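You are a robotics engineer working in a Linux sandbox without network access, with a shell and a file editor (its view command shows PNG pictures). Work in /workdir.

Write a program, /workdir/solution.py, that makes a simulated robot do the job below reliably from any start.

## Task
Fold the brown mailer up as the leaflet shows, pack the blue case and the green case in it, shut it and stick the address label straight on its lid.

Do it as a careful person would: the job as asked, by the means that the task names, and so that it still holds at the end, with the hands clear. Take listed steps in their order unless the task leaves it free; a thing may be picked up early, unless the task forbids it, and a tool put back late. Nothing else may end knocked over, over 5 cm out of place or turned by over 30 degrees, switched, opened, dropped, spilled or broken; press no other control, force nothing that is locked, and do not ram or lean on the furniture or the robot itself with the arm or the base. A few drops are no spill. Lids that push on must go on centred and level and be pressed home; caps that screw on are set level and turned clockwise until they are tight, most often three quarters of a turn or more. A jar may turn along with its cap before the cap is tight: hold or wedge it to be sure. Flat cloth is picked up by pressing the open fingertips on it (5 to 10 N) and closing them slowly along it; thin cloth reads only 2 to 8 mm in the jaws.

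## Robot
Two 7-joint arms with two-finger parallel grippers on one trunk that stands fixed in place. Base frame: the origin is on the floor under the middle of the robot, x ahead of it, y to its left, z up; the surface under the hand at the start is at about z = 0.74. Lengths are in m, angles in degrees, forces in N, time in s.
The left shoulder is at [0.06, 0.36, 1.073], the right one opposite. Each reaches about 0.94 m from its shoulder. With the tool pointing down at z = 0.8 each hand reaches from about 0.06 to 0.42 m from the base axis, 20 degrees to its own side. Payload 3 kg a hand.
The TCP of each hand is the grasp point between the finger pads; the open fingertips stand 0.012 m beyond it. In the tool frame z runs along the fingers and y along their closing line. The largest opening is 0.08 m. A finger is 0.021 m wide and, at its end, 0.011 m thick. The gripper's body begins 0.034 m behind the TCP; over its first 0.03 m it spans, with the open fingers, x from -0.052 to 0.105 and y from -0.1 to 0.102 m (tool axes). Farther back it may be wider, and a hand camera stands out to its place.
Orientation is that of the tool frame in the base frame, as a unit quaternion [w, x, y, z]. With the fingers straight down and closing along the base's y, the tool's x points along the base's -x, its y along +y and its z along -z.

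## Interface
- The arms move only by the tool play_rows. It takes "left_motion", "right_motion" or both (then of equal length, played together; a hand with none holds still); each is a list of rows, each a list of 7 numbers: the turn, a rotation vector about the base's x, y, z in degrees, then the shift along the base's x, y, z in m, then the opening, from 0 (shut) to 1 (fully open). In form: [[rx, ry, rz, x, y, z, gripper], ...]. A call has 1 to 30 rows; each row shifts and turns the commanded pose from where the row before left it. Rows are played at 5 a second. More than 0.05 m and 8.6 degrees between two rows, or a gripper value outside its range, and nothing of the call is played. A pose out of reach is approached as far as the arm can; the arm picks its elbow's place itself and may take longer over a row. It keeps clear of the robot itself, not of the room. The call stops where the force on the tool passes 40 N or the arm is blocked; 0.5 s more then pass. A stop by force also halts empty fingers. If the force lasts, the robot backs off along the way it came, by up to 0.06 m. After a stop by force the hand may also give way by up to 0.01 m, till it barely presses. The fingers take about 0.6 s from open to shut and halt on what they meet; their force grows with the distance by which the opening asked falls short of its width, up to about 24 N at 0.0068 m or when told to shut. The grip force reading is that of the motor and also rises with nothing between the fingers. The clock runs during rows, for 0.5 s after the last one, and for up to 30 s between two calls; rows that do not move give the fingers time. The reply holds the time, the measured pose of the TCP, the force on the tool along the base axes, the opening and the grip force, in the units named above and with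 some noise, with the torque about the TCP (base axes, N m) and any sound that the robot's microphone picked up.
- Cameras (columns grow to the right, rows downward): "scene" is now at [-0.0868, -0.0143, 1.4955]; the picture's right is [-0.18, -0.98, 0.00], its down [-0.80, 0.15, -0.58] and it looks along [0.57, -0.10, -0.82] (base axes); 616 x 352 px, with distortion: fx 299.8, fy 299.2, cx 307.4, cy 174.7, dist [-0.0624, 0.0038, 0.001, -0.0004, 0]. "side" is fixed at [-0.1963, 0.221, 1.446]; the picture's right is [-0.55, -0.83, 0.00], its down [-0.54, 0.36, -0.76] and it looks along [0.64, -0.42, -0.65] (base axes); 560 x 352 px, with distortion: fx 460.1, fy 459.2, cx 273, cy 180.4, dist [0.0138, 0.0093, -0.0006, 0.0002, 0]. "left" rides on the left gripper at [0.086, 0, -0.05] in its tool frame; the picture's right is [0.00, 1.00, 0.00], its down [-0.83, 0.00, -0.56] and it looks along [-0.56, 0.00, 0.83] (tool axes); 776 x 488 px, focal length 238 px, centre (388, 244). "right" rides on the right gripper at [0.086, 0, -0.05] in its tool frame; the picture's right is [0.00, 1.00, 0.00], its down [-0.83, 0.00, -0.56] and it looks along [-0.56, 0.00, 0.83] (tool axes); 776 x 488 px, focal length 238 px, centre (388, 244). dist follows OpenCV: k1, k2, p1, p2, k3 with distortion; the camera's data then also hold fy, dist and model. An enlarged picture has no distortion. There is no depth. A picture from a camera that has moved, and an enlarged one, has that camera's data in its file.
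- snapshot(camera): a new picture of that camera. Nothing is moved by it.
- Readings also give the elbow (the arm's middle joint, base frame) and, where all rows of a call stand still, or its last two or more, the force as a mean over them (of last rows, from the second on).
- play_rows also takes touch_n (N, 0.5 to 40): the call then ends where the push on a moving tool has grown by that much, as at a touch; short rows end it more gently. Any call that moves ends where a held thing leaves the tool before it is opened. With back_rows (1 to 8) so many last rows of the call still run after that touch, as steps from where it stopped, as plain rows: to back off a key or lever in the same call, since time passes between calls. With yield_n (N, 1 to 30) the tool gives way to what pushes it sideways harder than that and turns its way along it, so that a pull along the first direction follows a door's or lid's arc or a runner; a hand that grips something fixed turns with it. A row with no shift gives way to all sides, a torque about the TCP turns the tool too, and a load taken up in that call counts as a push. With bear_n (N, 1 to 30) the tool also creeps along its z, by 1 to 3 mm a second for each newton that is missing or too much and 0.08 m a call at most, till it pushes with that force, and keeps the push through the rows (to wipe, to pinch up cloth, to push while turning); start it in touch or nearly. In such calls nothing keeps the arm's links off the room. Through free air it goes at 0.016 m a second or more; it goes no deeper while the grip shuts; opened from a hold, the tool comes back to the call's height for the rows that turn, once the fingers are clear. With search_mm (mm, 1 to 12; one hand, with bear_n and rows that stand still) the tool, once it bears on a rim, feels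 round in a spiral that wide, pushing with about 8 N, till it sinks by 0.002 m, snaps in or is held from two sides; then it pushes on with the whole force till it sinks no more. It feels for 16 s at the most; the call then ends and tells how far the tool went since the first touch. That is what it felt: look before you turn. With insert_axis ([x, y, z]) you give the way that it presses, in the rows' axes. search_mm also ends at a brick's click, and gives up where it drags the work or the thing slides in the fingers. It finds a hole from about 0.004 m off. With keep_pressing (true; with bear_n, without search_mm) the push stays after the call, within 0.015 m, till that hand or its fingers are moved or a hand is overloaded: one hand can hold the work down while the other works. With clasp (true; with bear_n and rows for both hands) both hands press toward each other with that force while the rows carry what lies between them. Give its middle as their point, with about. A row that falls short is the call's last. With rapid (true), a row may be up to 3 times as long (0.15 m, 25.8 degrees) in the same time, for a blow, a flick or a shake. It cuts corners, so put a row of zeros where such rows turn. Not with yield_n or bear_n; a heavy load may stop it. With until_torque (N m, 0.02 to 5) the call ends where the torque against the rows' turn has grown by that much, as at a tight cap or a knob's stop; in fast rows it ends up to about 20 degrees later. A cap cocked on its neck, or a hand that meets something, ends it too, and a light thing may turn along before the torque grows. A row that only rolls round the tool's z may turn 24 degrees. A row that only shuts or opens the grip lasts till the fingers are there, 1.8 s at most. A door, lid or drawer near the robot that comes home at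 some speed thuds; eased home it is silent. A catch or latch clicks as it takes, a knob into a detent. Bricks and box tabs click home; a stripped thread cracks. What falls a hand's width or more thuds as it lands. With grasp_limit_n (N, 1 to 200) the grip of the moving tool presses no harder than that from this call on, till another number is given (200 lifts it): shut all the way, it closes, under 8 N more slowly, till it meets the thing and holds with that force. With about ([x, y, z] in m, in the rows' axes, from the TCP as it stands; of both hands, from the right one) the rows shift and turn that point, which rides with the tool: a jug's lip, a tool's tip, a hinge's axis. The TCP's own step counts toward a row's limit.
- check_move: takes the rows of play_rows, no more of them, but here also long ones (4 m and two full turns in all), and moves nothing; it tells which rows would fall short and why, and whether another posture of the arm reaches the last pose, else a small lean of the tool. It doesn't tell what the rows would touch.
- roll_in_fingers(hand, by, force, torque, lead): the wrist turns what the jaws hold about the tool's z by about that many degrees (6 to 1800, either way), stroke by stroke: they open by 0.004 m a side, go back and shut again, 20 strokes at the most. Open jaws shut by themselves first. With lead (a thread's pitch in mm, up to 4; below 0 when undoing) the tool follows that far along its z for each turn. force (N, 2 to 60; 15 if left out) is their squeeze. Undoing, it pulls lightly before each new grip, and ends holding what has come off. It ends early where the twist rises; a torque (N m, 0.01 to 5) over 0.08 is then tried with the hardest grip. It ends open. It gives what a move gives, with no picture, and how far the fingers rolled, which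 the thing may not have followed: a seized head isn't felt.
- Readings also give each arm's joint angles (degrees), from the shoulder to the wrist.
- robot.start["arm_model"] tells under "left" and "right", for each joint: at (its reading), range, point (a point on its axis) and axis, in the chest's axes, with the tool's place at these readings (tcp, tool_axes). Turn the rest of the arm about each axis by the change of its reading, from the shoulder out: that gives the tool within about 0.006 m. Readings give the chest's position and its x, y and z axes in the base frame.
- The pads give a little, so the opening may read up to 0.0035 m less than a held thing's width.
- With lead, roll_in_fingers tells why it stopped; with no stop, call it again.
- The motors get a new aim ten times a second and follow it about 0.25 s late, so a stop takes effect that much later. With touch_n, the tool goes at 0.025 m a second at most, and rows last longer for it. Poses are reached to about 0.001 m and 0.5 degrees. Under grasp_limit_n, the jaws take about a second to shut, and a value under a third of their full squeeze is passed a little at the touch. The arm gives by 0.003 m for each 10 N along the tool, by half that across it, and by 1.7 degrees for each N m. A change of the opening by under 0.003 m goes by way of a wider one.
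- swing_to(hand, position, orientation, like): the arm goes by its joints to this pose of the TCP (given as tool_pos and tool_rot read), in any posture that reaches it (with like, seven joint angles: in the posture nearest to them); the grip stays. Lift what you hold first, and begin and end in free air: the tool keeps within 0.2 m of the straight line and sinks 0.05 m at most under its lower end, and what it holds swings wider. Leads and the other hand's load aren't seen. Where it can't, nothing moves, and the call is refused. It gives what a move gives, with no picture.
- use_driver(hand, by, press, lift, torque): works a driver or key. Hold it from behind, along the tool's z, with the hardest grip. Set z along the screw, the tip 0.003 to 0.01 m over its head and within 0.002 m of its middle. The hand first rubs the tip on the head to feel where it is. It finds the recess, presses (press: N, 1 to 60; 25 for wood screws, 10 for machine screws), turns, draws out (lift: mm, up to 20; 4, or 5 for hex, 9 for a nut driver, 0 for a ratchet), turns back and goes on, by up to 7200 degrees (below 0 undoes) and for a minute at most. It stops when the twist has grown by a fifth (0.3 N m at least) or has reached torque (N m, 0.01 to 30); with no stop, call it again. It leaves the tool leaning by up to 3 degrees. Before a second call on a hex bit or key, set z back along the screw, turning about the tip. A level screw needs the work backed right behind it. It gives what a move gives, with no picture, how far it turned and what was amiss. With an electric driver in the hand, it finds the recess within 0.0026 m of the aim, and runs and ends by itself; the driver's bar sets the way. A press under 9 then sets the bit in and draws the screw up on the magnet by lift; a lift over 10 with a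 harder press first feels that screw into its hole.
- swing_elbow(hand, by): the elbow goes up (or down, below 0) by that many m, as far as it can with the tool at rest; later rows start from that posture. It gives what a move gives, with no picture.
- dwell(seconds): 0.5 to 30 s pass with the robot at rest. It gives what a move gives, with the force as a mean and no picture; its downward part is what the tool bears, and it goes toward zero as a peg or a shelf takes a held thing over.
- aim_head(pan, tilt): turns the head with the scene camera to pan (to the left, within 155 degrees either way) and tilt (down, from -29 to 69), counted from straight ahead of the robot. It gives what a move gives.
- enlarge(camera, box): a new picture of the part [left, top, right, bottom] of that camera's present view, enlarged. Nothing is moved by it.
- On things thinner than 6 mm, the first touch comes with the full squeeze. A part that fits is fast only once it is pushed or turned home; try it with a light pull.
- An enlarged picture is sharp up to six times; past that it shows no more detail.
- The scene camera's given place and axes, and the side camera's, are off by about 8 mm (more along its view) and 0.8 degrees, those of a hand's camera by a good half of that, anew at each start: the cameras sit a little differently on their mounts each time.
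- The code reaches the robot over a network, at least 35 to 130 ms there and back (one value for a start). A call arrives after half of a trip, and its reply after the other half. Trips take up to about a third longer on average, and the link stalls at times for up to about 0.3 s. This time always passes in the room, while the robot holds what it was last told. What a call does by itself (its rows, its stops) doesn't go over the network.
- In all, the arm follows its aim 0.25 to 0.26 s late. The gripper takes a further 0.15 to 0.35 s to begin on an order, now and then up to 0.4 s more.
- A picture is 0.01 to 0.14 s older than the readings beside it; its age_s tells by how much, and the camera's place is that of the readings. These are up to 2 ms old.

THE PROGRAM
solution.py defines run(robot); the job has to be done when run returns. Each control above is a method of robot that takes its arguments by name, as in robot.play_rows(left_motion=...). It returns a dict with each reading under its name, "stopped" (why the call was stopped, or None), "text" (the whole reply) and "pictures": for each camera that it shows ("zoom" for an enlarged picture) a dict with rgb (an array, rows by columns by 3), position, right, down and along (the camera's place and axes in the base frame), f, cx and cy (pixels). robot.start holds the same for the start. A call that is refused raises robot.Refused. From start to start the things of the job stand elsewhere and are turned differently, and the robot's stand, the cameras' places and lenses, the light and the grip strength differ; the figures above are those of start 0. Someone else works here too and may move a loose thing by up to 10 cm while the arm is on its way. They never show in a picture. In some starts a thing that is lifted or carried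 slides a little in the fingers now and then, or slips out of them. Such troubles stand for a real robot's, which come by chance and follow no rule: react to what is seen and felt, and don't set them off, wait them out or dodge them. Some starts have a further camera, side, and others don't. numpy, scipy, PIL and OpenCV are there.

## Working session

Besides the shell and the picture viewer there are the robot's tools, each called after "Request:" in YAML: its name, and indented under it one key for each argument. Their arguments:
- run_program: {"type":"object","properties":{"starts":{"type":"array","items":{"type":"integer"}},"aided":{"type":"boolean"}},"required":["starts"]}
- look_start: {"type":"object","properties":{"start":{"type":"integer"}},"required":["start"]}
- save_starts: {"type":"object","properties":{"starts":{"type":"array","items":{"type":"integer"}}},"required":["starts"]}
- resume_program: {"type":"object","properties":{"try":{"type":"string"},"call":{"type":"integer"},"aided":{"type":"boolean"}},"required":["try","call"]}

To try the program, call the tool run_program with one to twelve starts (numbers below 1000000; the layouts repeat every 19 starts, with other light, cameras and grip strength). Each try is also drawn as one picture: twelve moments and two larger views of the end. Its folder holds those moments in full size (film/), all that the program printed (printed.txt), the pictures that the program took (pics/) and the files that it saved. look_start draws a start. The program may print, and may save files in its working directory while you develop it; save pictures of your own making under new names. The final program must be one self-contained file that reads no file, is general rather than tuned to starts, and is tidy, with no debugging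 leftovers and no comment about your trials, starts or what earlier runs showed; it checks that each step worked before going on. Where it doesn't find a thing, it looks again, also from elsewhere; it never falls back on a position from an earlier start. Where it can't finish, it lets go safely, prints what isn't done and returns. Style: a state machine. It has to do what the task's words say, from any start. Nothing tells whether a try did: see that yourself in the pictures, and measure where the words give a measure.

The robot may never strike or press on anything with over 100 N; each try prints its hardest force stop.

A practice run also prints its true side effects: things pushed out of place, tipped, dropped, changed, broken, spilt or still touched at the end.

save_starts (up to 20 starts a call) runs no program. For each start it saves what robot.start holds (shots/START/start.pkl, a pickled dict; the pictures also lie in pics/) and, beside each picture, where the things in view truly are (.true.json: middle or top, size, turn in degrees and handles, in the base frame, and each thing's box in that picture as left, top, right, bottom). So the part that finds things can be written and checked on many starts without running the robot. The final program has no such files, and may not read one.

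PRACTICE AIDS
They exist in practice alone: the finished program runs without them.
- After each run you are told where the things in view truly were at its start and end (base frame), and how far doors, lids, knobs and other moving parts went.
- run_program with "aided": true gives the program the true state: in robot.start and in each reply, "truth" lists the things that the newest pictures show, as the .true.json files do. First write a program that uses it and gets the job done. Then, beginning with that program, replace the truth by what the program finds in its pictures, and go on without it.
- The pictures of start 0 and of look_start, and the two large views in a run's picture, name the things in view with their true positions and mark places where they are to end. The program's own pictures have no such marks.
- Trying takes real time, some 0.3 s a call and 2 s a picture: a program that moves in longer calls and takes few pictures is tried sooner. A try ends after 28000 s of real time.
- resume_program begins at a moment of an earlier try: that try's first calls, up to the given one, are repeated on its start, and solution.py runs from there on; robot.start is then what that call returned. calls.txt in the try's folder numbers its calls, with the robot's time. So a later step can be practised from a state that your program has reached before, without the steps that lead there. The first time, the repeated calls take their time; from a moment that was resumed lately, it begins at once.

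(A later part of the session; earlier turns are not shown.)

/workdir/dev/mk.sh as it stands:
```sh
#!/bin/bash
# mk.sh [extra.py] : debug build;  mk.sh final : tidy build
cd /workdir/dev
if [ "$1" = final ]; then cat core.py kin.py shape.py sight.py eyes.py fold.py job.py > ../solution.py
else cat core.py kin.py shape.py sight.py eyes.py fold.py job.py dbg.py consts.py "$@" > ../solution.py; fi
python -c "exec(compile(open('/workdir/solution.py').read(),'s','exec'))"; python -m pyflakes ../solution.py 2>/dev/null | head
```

```bash
cd /workdir/dev && cat fold.py
```

```text
# ---------------------------------------------------------------- the moves of one hand

CRUISE = 240.0   # height of the fingertips on the way
BY_WALL = 135.0  # their height over the feeder, where more would bring the forearm against the wall
BITE = 22.0      # how far the fingers reach past a flap's edge
ROOF_X = 15.0    # where the fingers take the lid
TIPPED = 28.0    # bend of the lid when the fingers take it
NUDGED = 104.0   # how far the lid is pushed to set the back wall upright
DRAGGED = 0.8    # the share of the fingers' way that a dragged blank follows
# the legs of a flap's way up: the slope of the push on its edge, and the flap's angle row by row
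GENTLE = ((0, (0.5, 1.2, 2.2, 3.5, 5, 7, 9, 11, 13, 16, 19, 22, 25, 28)), (30, range(31, 47, 3)), (50, range(49, 65, 3)))
BRISK = ((10, (0.7, 2, 4, 7, 11, 16, 22, 29, 36, 43)), (45, (48, 53, 58, 64)))
COAXING = (0.5, 1.2, 2.2, 3.5, 5, 7, 9, 11, 9, 7, 5, 4, 3.3, 3.3)
ROLLING = ((65, 60), (50, 62), (38, 72), (27, 86), (17, 100), (9, 112), (4, 112))  # slopes of the label and of the fingers
SWEEP = ((34, 12), (34, 2), (30, -8), (24, -14), (18, -18), (12, -20), (6, -20), (0, -19), (-5, -17), (-11, -15))  # of a finger round an ear


class Worker:
    """The moves are written for the right hand at the mailer's right end, and mirrored for the left hand."""

    def __init__(self, hands, eyes, hand):
        self.hands, self.eyes, self.hand = hands, eyes, hand
        self.side = 1 if hand == "right" else -1
        self.holding, self.headroom = None, CRUISE
        self.carries_label, self.skew = False, 0

    @property
    def site(self):
        return self.eyes.site.facing(self.side)

    @property
    def aim(self):
        return self.hands.aim[self.hand]

    @property
    def width(self):
        return self.hands.width(self.hand)

    def grip(self, *place):
        return self.site.grip(*place)

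    def move(self, *path, **options):
        self.hands.move(self.hand, *path, **options)

    def bear(self, newtons, rest=3, toward=DOWN, **options):
        self.move(self.aim, rest=rest, bear_n=newtons, insert_axis=toward.tolist(), **options)

    def look(self):
        self.eyes.check_mailer()

    def foresee(self, goals, mishaps=()):
        """Tells the eyes which creases are about to be bent; of a pair, the one at this hand's end is meant."""
        self.eyes.foresee({name if name in self.eyes.angles else f"{self.hand} {name}": goal for name, goal in goals.items()}, mishaps)

    def side_angles(self):
        """The angle of this end's outer wall, and the bend from there to the inner wall."""
        outer, top, inner = (self.eyes.angles[f"{self.hand} {part}"] for part in SIDE_PARTS)
        return outer, top + inner

    @staticmethod
    def overhead(pose, height=CRUISE):
        return pose.raised(max(0.0, height + TIP - (pose.p[2] - TABLE) / MM))

    def rise(self, width):
        """Goes up as far as there is headroom; if the other arm is in the way, it first makes way to its own side."""
        def go_up():
            top = self.overhead(self.aim, self.headroom)
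            self.move(top, top.opened(width))

        try:
            go_up()
        except Trouble:
            if "other arm" not in self.hands.reply["text"]:
                raise
            self.move(self.aim.shifted(vec(0, -0.08 * self.side, 0)))
            go_up()

    def fly_over(self, pose, *later):
        """Goes to the cruising height over a pose, in a posture that suits the later poses too."""
        self.rise(pose.width)
        self.hands.swing(self.hand, self.overhead(pose), pose, *later, self.overhead((pose, *later)[-1]))
        self.headroom = CRUISE

    def travel(self, pose, *later):
        self.fly_over(pose, *later)
        self.move(pose)

    def is_near(self, pose):
        return np.linalg.norm(turn_between(self.aim.R, pose.R)) < 8 and np.linalg.norm(self.aim.p - pose.p) < 0.2

    def approach(self, pose, *later):
        """Goes straight to a pose if the hand is already turned for it, else by way of the cruising height."""
        if not self.is_near(pose):
            self.fly_over(pose, *later)
        self.move(pose)

    def loose(self, width):
        return 0 if self.carries_label else min(FULL_OPENING, width)

    def rest(self, ahead=0.43, aside=0.34):
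        """Waits beside the work, with the camera looking at it."""
        self.let_go()
        pose = Site(vec(ahead, -aside * self.side, TABLE), -90, self.side).grip((0, 0, 270), DOWN, vec(1, -1, 0), self.loose(FULL_OPENING))
        if np.linalg.norm(self.aim.p - pose.p) > 0.01 or np.linalg.norm(turn_between(self.aim.R, pose.R)) > 3:
            self.fly_over(pose)

    def draw_off(self):
        """Loosens the fingers and, unless they are high enough, takes them out of whatever they were doing."""
        self.hands.take_over(self.hand)
        self.holding = None
        loose = self.aim.opened(self.loose(self.width + 8))
        high = (loose.p[2] - TABLE) / MM > self.headroom
        for pose in [loose] if high else [loose, loose.backed(50), loose.backed(50).raised(30)]:
            self.hands.play({self.hand: [pose]}, step=12, rest=1, grasp_limit_n=200)

    def land(self, pose):
        """Comes down to just over a pose and feels for the surface."""
        self.move(pose.raised(3), step=4, rest=2)
        self.bear(4, rest=5)

    # ---- holding

    HOLDS = {"base": ((70, 50, CARD + 4.4), leaning(OUTWARD, 30), OUTWARD, 76),
             "flap": ((143, 0, CARD + 4.4), leaning(OUTWARD, 30), OUTWARD, 68),
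             "wall": ((68, -6, RIM_Z + 7), leaning(OUTWARD, 70) * cos(9) + BACK * sin(9), leaning(OUTWARD, 160), 46),
             "wall's front": ((68, -23, RIM_Z + 7), leaning(OUTWARD, 70) * cos(9) + BACK * sin(9), leaning(OUTWARD, 160), 20),
             "wall's edge": ((78, 0, RIM_Z + 8.6), leaning(OUTWARD, 80), UP, 52)}

    def hold(self, part):
        """Pins the mailer down with the fingertips, unless they already do."""
        if self.holding == part and self.hands.force(self.hand)[2] > 12:
            return
        place, again = self.HOLDS[part], self.holding == part
        self.let_go()
        if not again:
            self.fly_over(self.grip(*place))
            self.look()
            self.move(self.overhead(self.off(part, self.grip(*place))))
        self.move(self.off(part, self.grip(*place)))
        self.look()
        self.move(self.grip(*place).raised(16))
        self.holding = part
        self.land(self.grip(*place))
        self.bear(12, rest=2)
        self.bear(24, rest=4, keep_pressing=True)

    @staticmethod
    def off(part, pose):
        """Where the hand comes down to a hold, or goes up from it, clear of the lid's wing."""
        return pose.raised(18).backed(20 if part == "wall's edge" else 40)

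    def let_go(self):
        part, self.holding = self.holding, None
        if part:
            self.move(self.aim.raised(18), self.off(part, self.aim))

    def draw(self, goal):
        """Presses both fingertips on the flat side flap and draws the mailer to that site."""
        def tips(site, z=CARD):
            return site.facing(self.side).grip((168, 0, z), DOWN, OUTWARD, 54)

        self.travel(tips(self.site, 90), tips(self.site), tips(goal))
        self.look()
        self.move(tips(self.site, 20), step=25)
        self.land(tips(self.site))
        self.bear(9)
        start, end, pressed = tips(self.site), tips(goal), self.aim
        self.hands.play({self.hand: [Pose(pressed.p + (end.p - start.p) / DRAGGED, end.R, end.width)]}, step=3, swing=1, bear_n=9)
        self.eyes.foresee_move(pressed.p, (self.aim.p - pressed.p) * DRAGGED, turn_between(pressed.R, self.aim.R)[2] * DRAGGED)
        self.move(self.aim.raised(90))
        self.look()

    # ---- front and back walls

    def seat_pad(self, beside, inward, newtons):
        """Feels for the table beside a flap, then for the flap's edge, and presses one pad against it."""
        self.land(beside)
        support = self.hands.force(self.hand)[2]
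        self.move(self.aim.raised(GIVE * support + 0.5) if support > 2 else beside.raised(-2), rest=1)
        for _ in range(4):
            before = self.hands.measured(self.hand).p
            self.bear(3.5, rest=6, toward=inward)
            if (self.hands.measured(self.hand).p - before) @ inward < 1.2 * MM:
                break
        for seating in (9, 2.5) if support > 2 else ():
            self.bear(seating, rest=4)
        self.bear(newtons, rest=4, toward=inward)
        return self.aim

    def raise_flap(self, flap, newtons, lift=GENTLE, coax=False):
        """Stands a flat flap up with one pad pressed against its edge, so that it stays half raised.

        A flap that was pressed flat gives the pad little hold. Coaxed up a little and let down gently, it stays just off the table.
        """
        length = flap.length

        def beside():
            return self.grip(flap.at(length + 7, 1), leaning(flap.outward, 4), OUTWARD if flap.outward[1] else FRONT, 60, flap.outward, 30)

        def arc(angle, beyond=0.0):
            radius = length + beyond
            return start.raised(radius * sin(angle)).shifted(inward * (length - radius * cos(angle)) * MM)

        self.approach(beside().raised(45), beside(), beside().raised(length).shifted(self.site.vector(-flap.outward) * length * MM))
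        self.look()
        self.move(beside().raised(17))
        self.foresee(flap.raised)
        inward = self.site.vector(-flap.outward)
        if coax:
            start = self.seat_pad(beside(), inward, 5)
            self.move(*map(arc, COAXING), bear_n=5, insert_axis=inward.tolist())
            self.move(self.aim.shifted(-inward * 4 * MM), step=1.5)
        start = self.seat_pad(beside(), inward, newtons)
        for slope, angles in lift:
            push = inward * cos(slope) - UP * sin(slope)
            self.move(*map(arc, angles), bear_n=newtons, insert_axis=push.tolist())
            crept = self.aim.p - arc(angles[-1]).p
            if crept @ push > 10 * MM:
                return self.move(self.aim.raised(25).shifted(-inward * 15 * MM))
            start = start.shifted(crept)
        self.move(arc(74, -1), arc(84, -1), step=6)
        self.move(arc(70, 5), arc(55, 14), arc(55, 14).raised(15), step=20)

    def pinch_tuck(self, *later):
        """Stands the half-raised tuck up with one pad and pinches it."""
        def pad(out, up, width=60):
            return self.grip((8, TUCK_Y + out, up + HINGE_Z), leaning(OUTWARD, 10), OUTWARD, width, BACK, width / 2)

        self.travel(pad(TUCK + 6, 70), pad(TUCK + 6, 4), *later)
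        self.look()
        self.foresee({"tuck flap": 40})
        self.move(pad(TUCK + 6, 20))
        self.move(pad(TUCK + 6, 4), pad(TUCK - 2, 4), step=5)
        self.move(*[pad(TUCK * cos(a) - 1, TUCK * sin(a) - low) for a, low in ((26, 14), (34, 14), (42, 14), (50, 15), (60, 18))], step=5)
        self.move(*[pad(out, TUCK - BITE, width) for out, width in ((17, 52), (13, 44), (9, 36), (6, 28), (4, 20), (3, 12), (1, 2))], step=6)
        self.pinch("tuck flap")

    def pinch(self, name):
        self.move(self.aim.opened(0), rest=1)
        if not 0.5 < self.width < 5:
            raise Trouble(f"the {name} is not between the fingers")

    def draw_back_wall(self):
        """Draws lid and back wall over the base by the tuck, so that the wall stays standing."""
        def drawn(angle, radius=WALL + LID + 1):
            lean, reach = np.interp(angle, [70, 155], [0, 10]), TUCK - BITE - HINGE_Z
            return self.grip((8, WALL_Y + radius * cos(angle) - reach * sin(lean), HINGE_Z + radius * sin(angle) + reach * cos(lean)),
                             turn(OUTWARD, lean) @ leaning(OUTWARD, 10), OUTWARD, 0)

        self.pinch_tuck(drawn(80), drawn(150), drawn(84))
        self.foresee({"back wall": 68, "lid": 8, "tuck flap": 0})
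        self.move(*[drawn(a) for a in range(10, 151, 10)], step=20, rest=1)
        self.move(*[drawn(a, WALL + LID) for a in (135, 120, 100, 84)], step=30)
        self.move(self.aim.opened(40), rest=1)
        self.move(self.aim.raised(45))

    def outside(self, end, out, up, x=32):
        """The fingers' sides that far outside the crease of the back wall (`end` is 1) or of the front wall (-1)."""
        lean = np.interp(out, [-12, 2], [8, 22]) if end > 0 else 8
        return self.grip((x, end * (WALL_Y + 9 + out), up), leaning(BACK * end, lean), BACK * end, 10)

    def on_wall(self, end, angle, radius=42, x=32):
        return self.outside(end, radius * cos(angle) + HINGE_Z * sin(angle), HINGE_Z + radius * sin(angle) - HINGE_Z * cos(angle), x)

    def crease_wall(self, end):
        """Pushes the front or back wall far over the base, so that it springs back nearly upright."""
        away = self.outside(end, *((90, 45) if end > 0 else (62, 50)))
        self.travel(away, self.on_wall(end, 149, 52), away)
        self.look()
        ears = {f"{hand} {'back' if end > 0 else 'front'} ear": -14 for hand in HANDS}
        self.foresee(ears | ({"back wall": 82, "lid": 5, "left lid wing": 0, "right lid wing": 0} if end > 0 else {"front wall": 83}))
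        way = ((40, 38),) if end > 0 else ((62, 22), (58, 10), (50, 13), (44, 21), (36, 28), (26, 35))
        self.move(*[self.outside(end, *at) for at in way + ((14, 42),)], step=10)
        self.move(*[self.on_wall(end, *at) for at in ((90, 47), (105, 50), (120, 52), (135, 53), (143, 53), (149, 53))], step=8, rest=2)
        self.bear(15)
        self.bear(30, rest=8)
        self.move(*[self.on_wall(end, a, 52) for a in (140, 120, 100, 80)], self.outside(end, 30, 50), away, step=20)

    def nudge_back_wall(self):
        """Pushes the lid, and the back wall with it, a little past upright; the wall then stays as upright as its crease allows."""
        def tips(slope, out=0):
            return self.grip((32, WALL_Y + 10 + (WALL + LID) * cos(slope) + out, (WALL + LID) * sin(slope)), leaning(BACK, 10), BACK, 10)

        def behind():
            slope = min(self.eyes.slopes())
            return tips(slope, TUCK * cos(slope - 12) + 12)

        self.travel(behind().raised(80), behind(), tips(NUDGED))
        self.look()
        away, slope = behind(), min(self.eyes.slopes())
        self.foresee({"back wall": 85})
        self.move(away.raised(80), away, step=25)
        self.move(*map(tips, np.linspace(slope, NUDGED, 5)), step=10, rest=1)
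        self.move(tips(90), tips(80), tips(74), step=10)
        self.move(tips(70).raised(80), step=25)

    def square_front_wall(self):
        """Pushes the front wall upright with the shut fingers."""
        def pad(out):
            return self.grip((10, -WALL_Y - HINGE_Z - out, 42), leaning(FRONT, 15), OUTWARD, 0, BACK, FINGER)

        self.travel(pad(32).raised(30), pad(0))
        self.look()
        self.move(pad(32), pad(42 * cos(self.eyes.angles["front wall"]) + 2), step=10)
        self.foresee({"front wall": 86})
        self.move(pad(-3), step=2, rest=2)
        self.move(pad(32), pad(32).raised(30), step=15)
< truncated lines 310-413 >
..., 30))
        self.move(jaws(case, 3), step=10, touch_n=12)
        self.move(jaws(case, 3, 0), rest=2)
        self.carry(self.aim.raised(28), step=10)

    def carry(self, *path, step=25):
        self.move(*path, step=step, patience=0)
        if not 46 < self.width < 56:
            raise Trouble("the case is not between the fingers")

    def park_case(self, place, offset, room):
        """Carries the held case low over the bench, first stepping to the right as far as it takes to leave the hand `room`."""
        def jaws(z, width=0):
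            return place.grip((offset, 0, z), DOWN, OUTWARD, width)

        def room_from(pose):
            return min(25, *(room(pose.toward(jaws(31), part)) for part in np.linspace(0, 1, 25)))

        self.carry(max((self.aim.shifted(vec(0, -aside * MM, 0)) for aside in range(0, 121, 30)), key=room_from), jaws(31), jaws(16))
        self.move(jaws(4), step=4, patience=0)
        self.move(jaws(4, 72), rest=1)
        self.move(jaws(110, 72))

    def pack_case(self):
        """Lowers the held case between the walls; the hand's body nudges the lid back."""
        def jaws(y, z, width=0, x=0):
            return self.grip((x, y, z), leaning(FRONT, 10), OUTWARD, width)

        self.carry(self.aim.raised(55), jaws(-60, 86, x=170), jaws(-60, 86))
        with suppress(Lost):
            self.look()
        self.foresee({"lid": -14})
        self.carry(jaws(-55, 84), jaws(3, 80), jaws(3, 70), step=8)
        self.move(jaws(3, 52), step=4, patience=0)
        self.move(jaws(3, 52, 57), rest=2)
        self.move(jaws(3, 76, 57), jaws(-55, 84, 57), jaws(-55, 130, 57), step=15)

    # ---- lid

    def fold_wing(self):
        """Sweeps a wing of the lid round with one finger, then squeezes it flat on the lid."""
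        along = leaning(OUTWARD, 67)

        def finger(x, y):
            return self.grip((WING_X + x, y, 104), along, UP, 56, FRONT, (56 + FINGER) / 2)

        def jaws(x, y, width):
            return self.grip((WING_X + x, y, 104), along, UP, width)

        def start():
            back, lid = self.eyes.slopes()
            return finger(35, WALL_Y + WALL * cos(back) + 50 * cos(lid) + 24)

        self.approach(start().backed(45))
        self.look()
        self.move(start())
        self.foresee({"lid wing": 98, "lid": 0})
        self.move(*[finger(*at) for at in ((35, 50), (35, 30), (34, 12), (30, 0))], step=9)
        self.move(*[finger(*at) for at in ((20, -4), (8, -2), (-8, 4), (-19, 14), (-26, 22))], step=7)
        self.move(*[jaws(-26, y, width) for y, width in ((50, 42), (47, 28), (45, 14), (45, 0))], rest=3)
        self.move(*[jaws(*at) for at in ((-26, 42, 26), (-22, 38, 48), (-10, 32, 70), (10, 32, 76))], step=6)
        self.move(self.aim.backed(65))

    def crease_tuck(self):
        """Pinches the tuck of the open lid and bends it forward about its crease."""
        def jaws(slope, lean, width=0):
            reach = TUCK - BITE
            return self.grip((36, WALL_Y + (WALL + LID) * cos(slope) - reach * sin(lean), HINGE_Z + (WALL + LID) * sin(slope) + reach * cos(lean)),
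                             leaning(FRONT, lean), OUTWARD, width)

        def slope():
            back, lid = self.eyes.slopes()
            return (WALL * back + LID * lid) / (WALL + LID)

        self.travel(jaws(slope(), 0, 80).raised(50), jaws(56, 66), jaws(78, 38))
        self.look()
        self.move(jaws(slope(), 0, 80).raised(50), jaws(slope(), 0, 80), step=20)
        self.pinch("tuck flap")
        taut = dict(bear_n=3, insert_axis=self.site.vector((0, cos(62), sin(62))).tolist())
        way = [jaws(*stage) for stage in zip(np.linspace(slope(), 56, 10), np.linspace(0, 66, 10))]
        self.foresee({"tuck flap": 52, "lid": 5})
        self.move(*way, swing=4, **taut)
        self.move(jaws(64, 48), jaws(74, 40), jaws(78, 38))
        self.move(jaws(78, 38, 36), rest=1)
        self.move(self.aim.backed(45))

    @staticmethod
    def on_lid(back, lid, out=LID, tuck=0, on_tuck=0):
        """A point on the outside of the lid or its tuck; `back` and `lid` are the slopes of back wall and lid."""
        def along(angle):
            return vec(0, cos(angle), sin(angle))

        return vec(ROOF_X, WALL_Y, HINGE_Z) + WALL * along(back) + out * along(lid) + on_tuck * along(lid + tuck) + HINGE_Z * along(lid + tuck - 90)

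    def roof_points(self, back, lid, tuck):
        """Where one fingertip touches the tuck, clear of the front wall, and the other the lid."""
        return self.on_lid(back, lid, LID, tuck, min(30, self.on_lid(back, lid)[2] - RIM_Z - 7)), self.on_lid(back, lid, LID - 42)

    def astride(self, front, rear):
        return self.grip((front + rear) / 2, np.cross(rear - front, OUTWARD), OUTWARD, np.linalg.norm(rear - front))

    def reopen_lid(self):
        """Pushes a half-shut lid back by the tuck's edge, so that it can be shut anew."""
        def pad(lid, gap=0):
            edge = self.on_lid(self.eyes.slopes()[0], lid, LID, self.eyes.angles["tuck flap"], TUCK)
            return self.grip(edge + FRONT * gap + DOWN * 16, DOWN, OUTWARD, FULL_OPENING, FRONT, FULL_OPENING / 2)

        self.travel(pad(self.eyes.slopes()[1], 14).raised(60), pad(64))
        self.look()
        slope = self.eyes.slopes()[1]
        self.foresee({"lid": 15})
        self.move(pad(slope, 14).raised(60), pad(slope, 14), *map(pad, np.linspace(slope, 64, 9)), step=12)
        self.move(pad(80, 5), pad(100, 10), pad(115, 14), pad(115, 14).raised(60), step=20)

    def tip_lid(self, bend):
        """Pushes the lid forward by its tuck and bends the tuck in, till both lie between the fingertips. Returns the slopes of wall and lid."""
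        def roof(lid, tuck):
            return self.astride(*self.roof_points(back, lid, tuck))

        def pushing(lid, tuck, width=56):
            return self.grip(self.roof_points(back, lid, tuck)[0], leaning(BACK, 22), OUTWARD, width, FRONT, width / 2)

        back = 88
        self.travel(pushing(90, 45).raised(70), roof(115, 110), roof(155, bend), self.astride(vec(ROOF_X, -56, 76), vec(ROOF_X, 0, 61)))
        self.look()
        (back, lid), tuck = self.eyes.slopes(), self.eyes.angles["tuck flap"]
        tipped = max(lid + 3, back + TIPPED)
        self.move(pushing(lid - 8, tuck).raised(45), pushing(lid - 8, tuck).raised(8))
        self.foresee({"lid": tipped - back, "back wall": back, "tuck flap": 90})
        early = ((lid - 2, tuck), (max(lid, tipped - 8), tuck + 8), (tipped - 2, tuck + 18))
        self.move(*[pushing(*stage) for stage in early], step=7)
        self.move(*[pushing(tipped, *stage) for stage in zip(np.linspace(tuck + 24, 100, 4), (56, 54, 52, 50))], step=5)
        self.move(roof(tipped, 105), roof(tipped + 3, bend), rest=2)
        return back, tipped + 3

    def tuck_in(self, bend):
        """Takes the lid down till the tuck, bent that far, is behind the front wall; the front finger then makes way for the other.

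        The less the tuck is bent on its way, the harder it springs against the wall and the better it holds the lid.
        """
        def released(lid, front):
            return self.astride(vec(ROOF_X, *front), self.roof_points(back, lid, 90)[1])

        back, lid = self.tip_lid(bend)
        self.foresee({"lid": 180 - back}, {"tuck flap": -10})
        slopes = np.linspace(lid, 164, 18)
        way = [self.roof_points(back, *stage) for stage in zip(slopes, np.interp(slopes, [150, 164], [bend, 104]))]
        self.move(*[self.astride(*points) for points in way], step=5, swing=3)
        self.move(*[released(*stage) for stage in zip(np.linspace(164, 169, 6), np.linspace(way[-1][0][1:], (-54, 74), 6))], step=4, swing=3)
        self.move(*[released(slope, (-54, 74)) for slope in (173, 177)], step=3, swing=3)
        self.bear(10, rest=8)
        self.move(self.aim.raised(15), step=4)
        self.move(self.aim.raised(60))

    def press_lid(self, x=ROOF_X):
        """Presses the lid home and draws it forward till the tuck bears on the front wall."""
        def tips(lid):
            return self.grip((x, *self.on_lid(self.eyes.slopes()[0], lid, LID - 26)[1:]), DOWN, OUTWARD, 0)

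        self.travel(tips(self.eyes.slopes()[1]).raised(40), tips(180))
        self.look()
        self.foresee({"back wall": 90, "lid": 90, "tuck flap": 88})
        self.move(tips(180).raised(40), step=10)
        self.hands.play({self.hand: [tips(180).raised(3)]}, step=3, touch_n=12)
        self.bear(16, rest=10)
        backward = self.site.vector(BACK)
        for _ in range(6):
            self.move(self.aim.shifted(-backward * 2 * MM), rest=2, bear_n=16, insert_axis=DOWN.tolist())
            if self.hands.force(self.hand) @ backward > 6.5:
                break
        self.move(self.aim.raised(15), step=4)
        self.move(self.aim.raised(60))

    # ---- label

    @staticmethod
    def pad_at(site, y, z, beyond, pitch, skew, width):
        """The pose in which the point `beyond` mm past the near fingertip lies at (0, y, z); `skew` swings the hand to the left."""
        across, down = vec(0, sin(pitch), cos(pitch)), vec(0, cos(pitch), -sin(pitch))
        return site.grip(vec(0, y, z) - beyond * down, turn(across, -skew) @ down, INWARD, width, -across, width / 2)

    def take_label(self, find):
        """Lifts the label's free end with one pad, pinches it and peels it off.

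        The pad keeps a little short and meets the edge on its way up: pushed toward the feeder, the label would buckle or slide.
        """
        arm = self.hands.arms[self.hand]

        def pad(label, skew, inward, up, width=60):
            return self.pad_at(label, inward - 2 - 1.5 * LABEL_THIRD, FEEDER_Z + up, -15, 60, skew, width)

        def lifted(angle, width=60):
            return pad(label, skew, LABEL_THIRD * (1 - cos(angle)), LABEL_THIRD * sin(angle), width)

        def beside(label, skew):
            return pad(label, skew, -4, -7)

        def way(skew):
            return [beside(label, skew).backed(30).raised(48), beside(label, skew), pad(label, skew, 0, 90)]

        label = find()
        skew = min((0, 10, 20, 30, 40), key=lambda skew: arm.effort(way(skew)) + arm.effort(self.label_way(skew)) + skew / 100)
        self.rise(60)
        self.hands.swing(self.hand, *way(skew))
        self.headroom = BY_WALL
        self.move(beside(find(), skew).backed(30).raised(13))
        label = find()
        self.move(beside(label, skew).backed(25), beside(label, skew), step=8, rest=1)
        self.move(pad(label, skew, 0, -7), *map(lifted, (5, 20, 35, 45)), step=3, rest=1)
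        self.move(*map(lifted, np.linspace(45, 60, 15), np.linspace(56, 0, 15)), rest=3)
        if self.width > 5:
            self.move(self.aim.opened(60), rest=3)
            raise Trouble("the label does not lie flat between the fingers")
        self.carries_label, self.skew = True, skew
        self.move(*[self.aim.shifted(label.vector(by) * MM) for by in ((0, 4, 22), (0, 10, 60))], step=5)
        self.move(self.aim.shifted(vec(0, 0.04, 0.03)))

    def over_lid(self, skew, slope, pitch=60):
        """The pose in which the held label's far end is at its place on the lid, and the label rises from there at that slope."""
        return self.pad_at(self.eyes.label_place(), LABEL_THIRD * (1.5 - 2 * cos(slope)), RIM_Z + 2 * LABEL_THIRD * sin(slope), 7, pitch, skew, 0)

    def label_way(self, skew):
        first, last = (self.over_lid(skew, *ROLLING[end]) for end in (0, -1))
        return [first.raised(70), first, last, last.raised(170)]

    def lay_label(self):
        """Rolls the label down on the lid from its far end, pins it with one finger and draws the other off the glue."""
        def press(pose, newtons, rest):
            """A stop is passed over: the finger has to be off the glue before the hand goes up."""
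            self.hands.play({self.hand: [pose]}, rest=rest, bear_n=newtons, insert_axis=DOWN.tolist())

        def open_to(width, staying, rest):
            """Opens the fingers while the far one (1) or the near one (-1) stays where it is."""
            press(self.aim.shifted(-staying * across * (width - self.aim.width) / 2 * MM).opened(width), 8, rest)

        self.rest()
        self.hands.swing(self.hand, *self.label_way(self.skew))
        with suppress(Lost):
            self.look()
        self.move(self.over_lid(self.skew, *ROLLING[0]).raised(20), step=15)
        self.look()
        self.carries_label = False
        self.move(*[self.over_lid(self.skew, *stage) for stage in ROLLING], step=4, swing=4)
        press(self.aim, 3, 6)
        press(self.aim, 8, 4)
        across = self.site.vector((0, sin(ROLLING[-1][1]), cos(ROLLING[-1][1])))
        for width in (3.5, 10):
            open_to(width, -1, 7)
        for width in (16, 22, 30, 38, 48, 60):
            open_to(width, 1, 2)
        self.move(self.aim.raised(40), step=5)

    def press_label(self, label):
        """Presses the label down all over with the shut fingertips."""
        for y in (0, -LABEL_THIRD, LABEL_THIRD):
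            for x in (-12, 12):
                pose = label.grip((x, y, RIM_Z), DOWN, OUTWARD, 0)
                self.approach(pose.raised(25))
                self.land(pose)
                self.bear(10)
                self.move(pose.raised(25))
        self.move(self.aim.raised(60))


def drag(hands, eyes, places, shift, by):
    """Presses shut fingertips on the blank at these places from its middle, and shifts and turns them about it."""
    middle = eyes.site.point(MIDDLE)
    poses = {worker.hand: Site(middle + place, 0).grip((0, 0, CARD), DOWN, vec(0, -worker.side, 0), 0) for worker, place in places.items()}
    if not all(worker.is_near(poses[worker.hand]) for worker in places):
        for worker in places:
            worker.rise(0)
        for worker in places:
            worker.fly_over(poses[worker.hand])
    hands.move_both({hand: [pose.raised(90)] for hand, pose in poses.items()})
    eyes.check_mailer()
    if np.linalg.norm(eyes.site.point(MIDDLE) - middle) > 20 * MM:
        return
    hands.move_both({hand: [pose.raised(16)] for hand, pose in poses.items()}, step=25)
    hands.move_both({hand: [pose.raised(3)] for hand, pose in poses.items()}, step=4, rest=2)
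    hands.move_both({hand: [hands.aim[hand]] for hand in poses}, rest=5, bear_n=4)
    pressed = np.array([worker.aim.p for worker in places])
    hands.play({worker.hand: [worker.aim.shifted(shift * part + turn(UP, by * part) @ place - place) for part in np.linspace(0, 1, 9)]
                for worker, place in places.items()}, step=3, bear_n=8)
    went = np.linalg.norm([worker.aim.p for worker in places] - pressed, axis=1).sum()
    part = DRAGGED * went / sum(np.linalg.norm(shift + turn(UP, by) @ place - place) for place in places.values())
    eyes.foresee_move(middle, shift * part, by * part)
    hands.move_both({hand: [hands.aim[hand].raised(90)] for hand in poses})
    eyes.check_mailer()
```

```bash
cd /workdir/dev && ./mk.sh final && wc ../solution.py && cat core.py kin.py
```

```text
  2087  11656 101665 ../solution.py
import re
from contextlib import suppress
from dataclasses import dataclass
from enum import Enum
from functools import partial
from itertools import cycle, product

import cv2
import numpy as np
from scipy.linalg import block_diag
from scipy.optimize import least_squares
from scipy.spatial.transform import Rotation

MM = 1e-3
UP = np.array([0.0, 0.0, 1.0])
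HANDS = ("left", "right")
TABLE = 0.74
FULL_OPENING = 80.0
TIP = 12.0      # mm from the TCP to the fingertips
GIVE = 0.3      # mm by which the arm gives for each newton along the tool
FINGER = 11.0   # mm, thickness of a fingertip


class Trouble(Exception):
    """A step did not go as it should."""


class Lost(Trouble):
    """A thing is not seen."""


# ---------------------------------------------------------------- geometry

def vec(*values):
    return np.array(values, float)


def unit(v):
    return np.asarray(v, float) / np.linalg.norm(v)


def cos(degrees):
    return np.cos(np.radians(degrees))


def sin(degrees):
    return np.sin(np.radians(degrees))


def wrap(degrees, period=360):
    return (degrees + period / 2) % period - period / 2


def turn(axis, degrees):
    return Rotation.from_rotvec(unit(axis) * degrees, degrees=True).as_matrix()


def turn_between(start, end):
    return Rotation.from_matrix(end @ start.T).as_rotvec(degrees=True)


@dataclass
class Pose:
    """A hand: its TCP (m), its axes and its opening (mm)."""
    p: np.ndarray
    R: np.ndarray
    width: float

    def shifted(self, by):
        return Pose(self.p + by, self.R, self.width)

    def raised(self, mm):
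        return self.shifted(UP * mm * MM)

    def backed(self, mm):
        return self.shifted(-self.R[:, 2] * mm * MM)

    def opened(self, width):
        return Pose(self.p, self.R, width)

    def toward(self, goal, part):
        spin = Rotation.from_rotvec(turn_between(self.R, goal.R) * part, degrees=True).as_matrix()
        return Pose(self.p + (goal.p - self.p) * part, spin @ self.R, goal.width)


@dataclass
class Site:
    """Axes on the table, in mm. With side = -1, x is mirrored, so one path serves both ends of the mailer."""
    origin: np.ndarray
    yaw: float
    side: int = 1

    def facing(self, side):
        return Site(self.origin, self.yaw, side)

    def vector(self, v):
        return turn(UP, self.yaw) @ (np.asarray(v, float) * [self.side, 1, 1])

    def point(self, at):
        return self.origin + self.vector(at) * MM

    def components(self, v):
        return (turn(UP, self.yaw).T @ v) * [self.side, 1, 1]

    def local(self, p):
        return self.components(p - self.origin) / MM

    def grip(self, at, along, camera, width, toward=None, by=0.0):
        """The pose with the fingers along `along` and the fingertips' middle at `at`.

        With `toward`, it is the point `by` mm to that side on the closing line that lies at `at`.
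        """
        z = unit(self.vector(along))
        y = unit(np.cross(z, self.vector(camera)))
        p = self.point(at) - z * TIP * MM
        if toward is not None:
            p = p - y * np.sign(y @ self.vector(toward)) * by * MM
        return Pose(p, np.column_stack([np.cross(y, z), y, z]), width)


DOWN, FRONT, BACK, INWARD, OUTWARD = vec(0, 0, -1), vec(0, -1, 0), vec(0, 1, 0), vec(-1, 0, 0), vec(1, 0, 0)


def leaning(toward, degrees):
    """The fingers' direction for a hand that leans over to that side."""
    return DOWN * cos(degrees) - unit(toward) * sin(degrees)


# ---------------------------------------------------------------- motion

class Hands:
    """Plays paths of poses and keeps track of what each hand was last told."""

    def __init__(self, robot):
        self.robot = robot
        self.reply = robot.start if "left_tool_pos" in robot.start else robot.dwell(seconds=0.5)
        self.aim = {hand: self.measured(hand) for hand in HANDS}
        self.arms = {hand: Arm(hand, robot.start["arm_model"][hand], self.reply) for hand in HANDS}
        self.heard = ""

    def measured(self, hand):
        w, x, y, z = self.reply[hand + "_tool_rot"]
        return Pose(np.array(self.reply[hand + "_tool_pos"]), Rotation.from_quat([x, y, z, w]).as_matrix(),
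                    self.width(hand))

    def width(self, hand):
        return float(np.clip(self.reply[hand + "_gripper_width"] / MM, 0, FULL_OPENING))

    def force(self, hand):
        return np.array(self.reply[hand + "_force"])

    def torque(self, hand):
        return np.array(self.reply[hand + "_ft_torque"])

    def joints(self, hand):
        return np.radians(self.reply[hand + "_joint angles"])

    def take_over(self, hand):
        self.aim[hand] = self.measured(hand).opened(self.aim[hand].width)

    def steps(self, paths, step, swing):
        """Cuts the hands' paths into equally many steps of at most `step` mm and `swing` degrees."""
        poses = {hand: [self.aim[hand]] for hand in paths}
        for goals in zip(*paths.values()):
            legs = [(done, done[-1], goal) for done, goal in zip(poses.values(), goals)]
            size = max(max(np.linalg.norm(goal.p - last.p) / MM / step, np.linalg.norm(turn_between(last.R, goal.R)) / swing) for _, last, goal in legs)
            count = max(1, int(np.ceil(size - 1e-6)))
            for done, last, goal in legs:
                done += [last.toward(goal, part) for part in np.arange(1, count + 1) / count]
        return poses

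    def fell_short(self):
        misses = re.findall(r"short by ([\d.]+) m and ([\d.]+) degrees", self.reply["text"])
        return "out of reach" in self.reply["text"] and (not misses or any(float(way) > 3 * MM or float(angle) > 2 for way, angle in misses))

    def play(self, paths, step=45, swing=8, rest=0, patience=4, **options):
        """Plays the hands' paths together. Returns why they were stopped, or None.

        Card that shifts in the fingers stops a call as if it had been dropped; `patience` is how often to go on then.
        """
        poses = {hand: path + path[-1:] * rest for hand, path in self.steps(paths, step, swing).items()}
        for first in range(0, len(next(iter(poses.values()))) - 1, 30):
            parts = {hand: path[first:first + 31] for hand, path in poses.items()}
            rows = {hand + "_motion": [np.r_[turn_between(a.R, b.R), b.p - a.p, np.clip(b.width / FULL_OPENING, 0, 1)].tolist()
                                       for a, b in zip(part, part[1:])] for hand, part in parts.items()}
            self.reply = self.robot.play_rows(**rows, **options)
            self.heard += self.reply["text"]
            for hand, part in parts.items():
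                self.aim[hand] = part[-1].shifted(self.aim[hand].p - part[0].p)
            stopped = self.reply["stopped"]
            if stopped or self.fell_short():
                for hand in HANDS:
                    self.take_over(hand)
                row = re.search(r"in row (\d+)", stopped or "")
                if row and "left the tool" in stopped and patience:
                    return self.play({hand: path[first + int(row[1]):] for hand, path in poses.items()}, patience=patience - 1, **options)
                return stopped or "out of reach"
            for hand in paths if "bear_n" in options else ():
                aim = self.aim[hand]
                axis = vec(*options.get("insert_axis", aim.R[:, 2]))
                crept = (self.measured(hand).p - aim.p - GIVE * MM * self.force(hand)) @ axis
                self.aim[hand] = aim.shifted(axis * crept)
        return None

    def move_both(self, paths, **options):
        """Plays paths that have to run to their end."""
        stopped = self.play(paths, **options)
        if stopped:
            raise Trouble(f"the {' and '.join(paths)} hand was stopped: {stopped}")

    def move(self, hand, *path, **options):
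        self.move_both({hand: path}, **options)

    def swing(self, hand, pose, *later):
        """Goes to a pose by the joints, into a posture from which the hand can go straight on through the later poses."""
        if not any(self.swing_into(hand, pose, posture) for _, posture in self.arms[hand].postures([pose, *later])):
            raise Trouble(f"the {hand} hand finds no way to its place")

    def swing_into(self, hand, pose, posture):
        """Swings clear of the wall and of the other arm, if need be at a place beside the pose. Tells whether there was a way."""
        arm, other = self.arms[hand], HANDS[hand == "left"]
        outward, now = vec(0, 1 if hand == "left" else -1, 0), self.joints(hand)
        room = min(-3, arm.wall_gap(now) - 5), min(35, arm.gap(now, self.arms[other], self.joints(other)) - 5)

        def clear(way, gap=room[1]):
            return way is not None and all(arm.wall_gap(q) > room[0] and arm.gap(q, self.arms[other], self.joints(other)) > gap for q in way)

        for aside in (0, 0.07, -0.07, 0.14, -0.14, 0.21):
            goal, now = pose.shifted(outward * aside), self.joints(hand)
            level = Pose(goal.p, self.aim[hand].R, self.aim[hand].width)
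            last_leg = arm.follow(posture, [goal])
            if not clear(last_leg, 0):
                continue
            if not clear(np.linspace(now, last_leg[-1], 12)):
                first_leg = arm.follow(now, [level])
                if not clear(first_leg, 0) or not clear(np.linspace(first_leg[-1], last_leg[-1], 12)):
                    continue
                self.move(hand, level)
            if self.swing_in_parts(hand, goal, last_leg[-1]):
                if aside:
                    self.move(hand, pose)
                return True
        return False

    def swing_in_parts(self, hand, pose, angles, halvings=5):
        """With a load, a long swing may be refused where its halves aren't. They are tried if the way doesn't dip."""
        if self.swing_to(hand, pose, angles):
            return True
        way = np.linspace(self.joints(hand), angles, 9)
        poses = [self.arms[hand].chain(q)[0] for q in way]
        dip = min(poses[0].p[2], poses[-1].p[2]) - min(passed.p[2] for passed in poses)
        return halvings > 0 and dip < 20 * MM and all(
            self.swing_in_parts(hand, *stop, halvings - 1) for stop in ((poses[4], way[4]), (pose, angles)))

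    def swing_to(self, hand, pose, angles):
        x, y, z, w = Rotation.from_matrix(pose.R).as_quat()
        try:
            self.reply = self.robot.swing_to(hand=hand, position=pose.p.tolist(), orientation=[w, x, y, z], like=np.degrees(angles).tolist())
        except self.robot.Refused:
            return False
        self.aim[hand] = pose.opened(self.aim[hand].width)
        if self.reply["stopped"]:
            self.take_over(hand)
            raise Trouble(f"the {hand} hand was stopped: {self.reply['stopped']}")
        return True


class Arm:
    """Kinematics of one arm, used to choose postures with the elbow up, off the joints' limits and off the wall."""

    EASY = np.radians([0, 0, 15, 110, 0, 70, -45])
    WEIGHTS = vec(0.15, 0.1, 0.3, 0, 0.2, 0.1, 0.1)
    MARGINS = np.radians([25, 25, 25, 15, 25, 25, 25])
    WALL_MARGIN = 0.06

    def __init__(self, hand, model, reply):
        self.wall = -np.inf
        chest, axes = np.array(reply["chest position"]), np.array(reply["chest axes"]).T
        self.at = np.radians(model["at"])
        self.low, self.high = np.radians(model["range"]).T
        self.points = chest + np.array(model["point"]) @ axes.T
        self.axes = np.array([unit(axes @ axis) for axis in model["axis"]])
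        self.tcp = chest + axes @ model["tcp"]
        self.tool = Rotation.from_matrix(axes @ np.array(model["tool_axes"]).T).as_matrix()
        self.cover(1 if hand == "right" else -1)

    def cover(self, side):
        """Covers the arm with balls; each is moved by the joints before its link."""
        points, axes = self.points, self.axes
        wrist = points[5] - axes[5] * ((points[5] - points[4]) @ axes[5])
        forearm = axes[4] * np.sign(axes[4] @ (wrist - points[3]))
        bulge = axes[5] * side

        def tool(*at):
            return self.tcp + self.tool @ at

        rods = [(2, points[1], points[2], 0.06), (3, points[3] - 0.06 * axes[3], points[3] + 0.06 * axes[3], 0.06),
                (4, wrist - 0.33 * forearm, wrist - 0.2 * forearm, 0.06), (5, wrist - 0.2 * forearm + 0.07 * bulge, wrist + 0.085 * bulge, 0.045),
                (5, wrist + 0.06 * bulge, wrist, 0.052), (6, wrist, tool(0, 0, -0.21), 0.052), (7, tool(0, 0, -0.25), tool(0, 0, -0.13), 0.045),
                (7, tool(0, -0.078, -0.07), tool(0, 0.078, -0.07), 0.035), (7, tool(-0.038, 0, -0.065), tool(0.095, 0, -0.067), 0.02)]
        self.links = np.repeat([link for link, *_ in rods], 7)
        self.centres = np.vstack([np.linspace(a, b, 7) for _, a, b, _ in rods])
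        self.radii = np.repeat([radius for *_, radius in rods], 7)

    def chain(self, q):
        """The tool's pose, the balls' centres, and the joints' points and axes at these angles."""
        turns, shifts = [np.eye(3)], [np.zeros(3)]
        for point, step in zip(self.points, Rotation.from_rotvec(self.axes * (q - self.at)[:, None]).as_matrix()):
            shifts.append(shifts[-1] + turns[-1] @ (point - step @ point))
            turns.append(turns[-1] @ step)
        turns, shifts = np.array(turns), np.array(shifts)
        return (Pose(turns[7] @ self.tcp + shifts[7], turns[7] @ self.tool, 0),
                np.einsum("nij,nj->ni", turns[self.links], self.centres) + shifts[self.links],
                np.einsum("nij,nj->ni", turns[:7], self.points) + shifts[:7], np.einsum("nij,nj->ni", turns[:7], self.axes))

    def balls(self, q):
        return self.chain(q)[1]

    def discomfort(self, q, balls):
        """How far a posture is from the easy one, and how near to the joints' limits and to the wall."""
        return (self.WEIGHTS * (q - self.EASY), 3 * np.maximum(0, self.MARGINS - np.minimum(q - self.low, self.high - q)),
                15 * np.maximum(0, self.wall + self.WALL_MARGIN + self.radii - balls[:, 1]) * (self.links < 7))

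    def strain(self, q):
        return np.sum(np.concatenate(self.discomfort(q, self.balls(q))) ** 2)

    def solve(self, pose, seed):
        """A comfortable posture near `seed` that reaches the pose, or None."""
        moved = np.arange(7) < self.links[:, None]

        def residuals(q):
            tool, balls, _, _ = self.chain(q)
            return np.concatenate([(tool.p - pose.p) * 300, np.radians(turn_between(pose.R, tool.R)) * 60, [q[2] - seed[2]], *self.discomfort(q, balls)])

        def slopes(q):
            tool, balls, points, axes = self.chain(q)
            _, crowded, walled = self.discomfort(q, balls)
            sideways = np.cross(axes, balls[:, None] - points)[..., 1] * moved * (walled > 0)[:, None]
            return np.vstack([np.cross(axes, tool.p - points).T * 300, axes.T * 60, np.eye(7)[2], np.diag(self.WEIGHTS),
                              3 * np.diag((crowded > 0) * np.sign(2 * q - self.low - self.high)), -15 * sideways])

        fit = least_squares(residuals, np.clip(seed, self.low + 0.07, self.high - 0.07), slopes,
                            bounds=(self.low + 0.06, self.high - 0.06), max_nfev=40, ftol=1e-3)
        return fit.x if np.linalg.norm(fit.fun[:6]) < 0.5 else None

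    def follow(self, q, path):
        """The postures on the way from pose to pose with the least motion, or None if the arm can't follow."""
        way = [q]
        for pose in path:
            for _ in range(60):
                tool, _, points, axes = self.chain(way[-1])
                error = np.r_[pose.p - tool.p, np.radians(turn_between(tool.R, pose.R)) / 4]
                size = np.linalg.norm(error)
                if size < 2 * MM:
                    break
                slopes = np.vstack([np.cross(axes, tool.p - points).T, axes.T / 4])
                way.append(np.clip(way[-1] + np.linalg.pinv(slopes) @ error * min(1, 0.025 / size), self.low + 0.05, self.high - 0.05))
            else:
                return None
        return way

    def postures(self, path):
        """The postures in which to begin a path, each after the worst strain on the way, the best first."""
        found = []
        for key in {1, len(path) // 2, len(path) - 1} if len(path) > 1 else {0}:
            for elbow, twist, roll in ((0, 0, -140), (-10, 0, -45), (30, 0, -45), (0, 0, 60), (10, 110, -45), (10, -70, -140)):
                q = self.solve(path[key], np.radians([20, 20, elbow, 110, twist, 55, roll]))
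                before = q is not None and self.follow(q, path[:key][::-1])
                after = before and self.follow(q, path[key + 1:])
                if after:
                    found.append((max(self.strain(passed) for passed in before + after), before[-1]))
        return sorted(found, key=lambda posture: posture[0])

    def effort(self, path):
        return min((strain for strain, _ in self.postures(path)), default=np.inf)

    def wall_gap(self, q):
        return ((self.balls(q)[:, 1] - self.radii).min() - self.wall) / MM

    def gap(self, q, other, other_q):
        """The least distance to the other arm, in mm."""
        return (np.linalg.norm(self.balls(q)[:, None] - other.balls(other_q), axis=2) - self.radii[:, None] - other.radii).min() / MM
```

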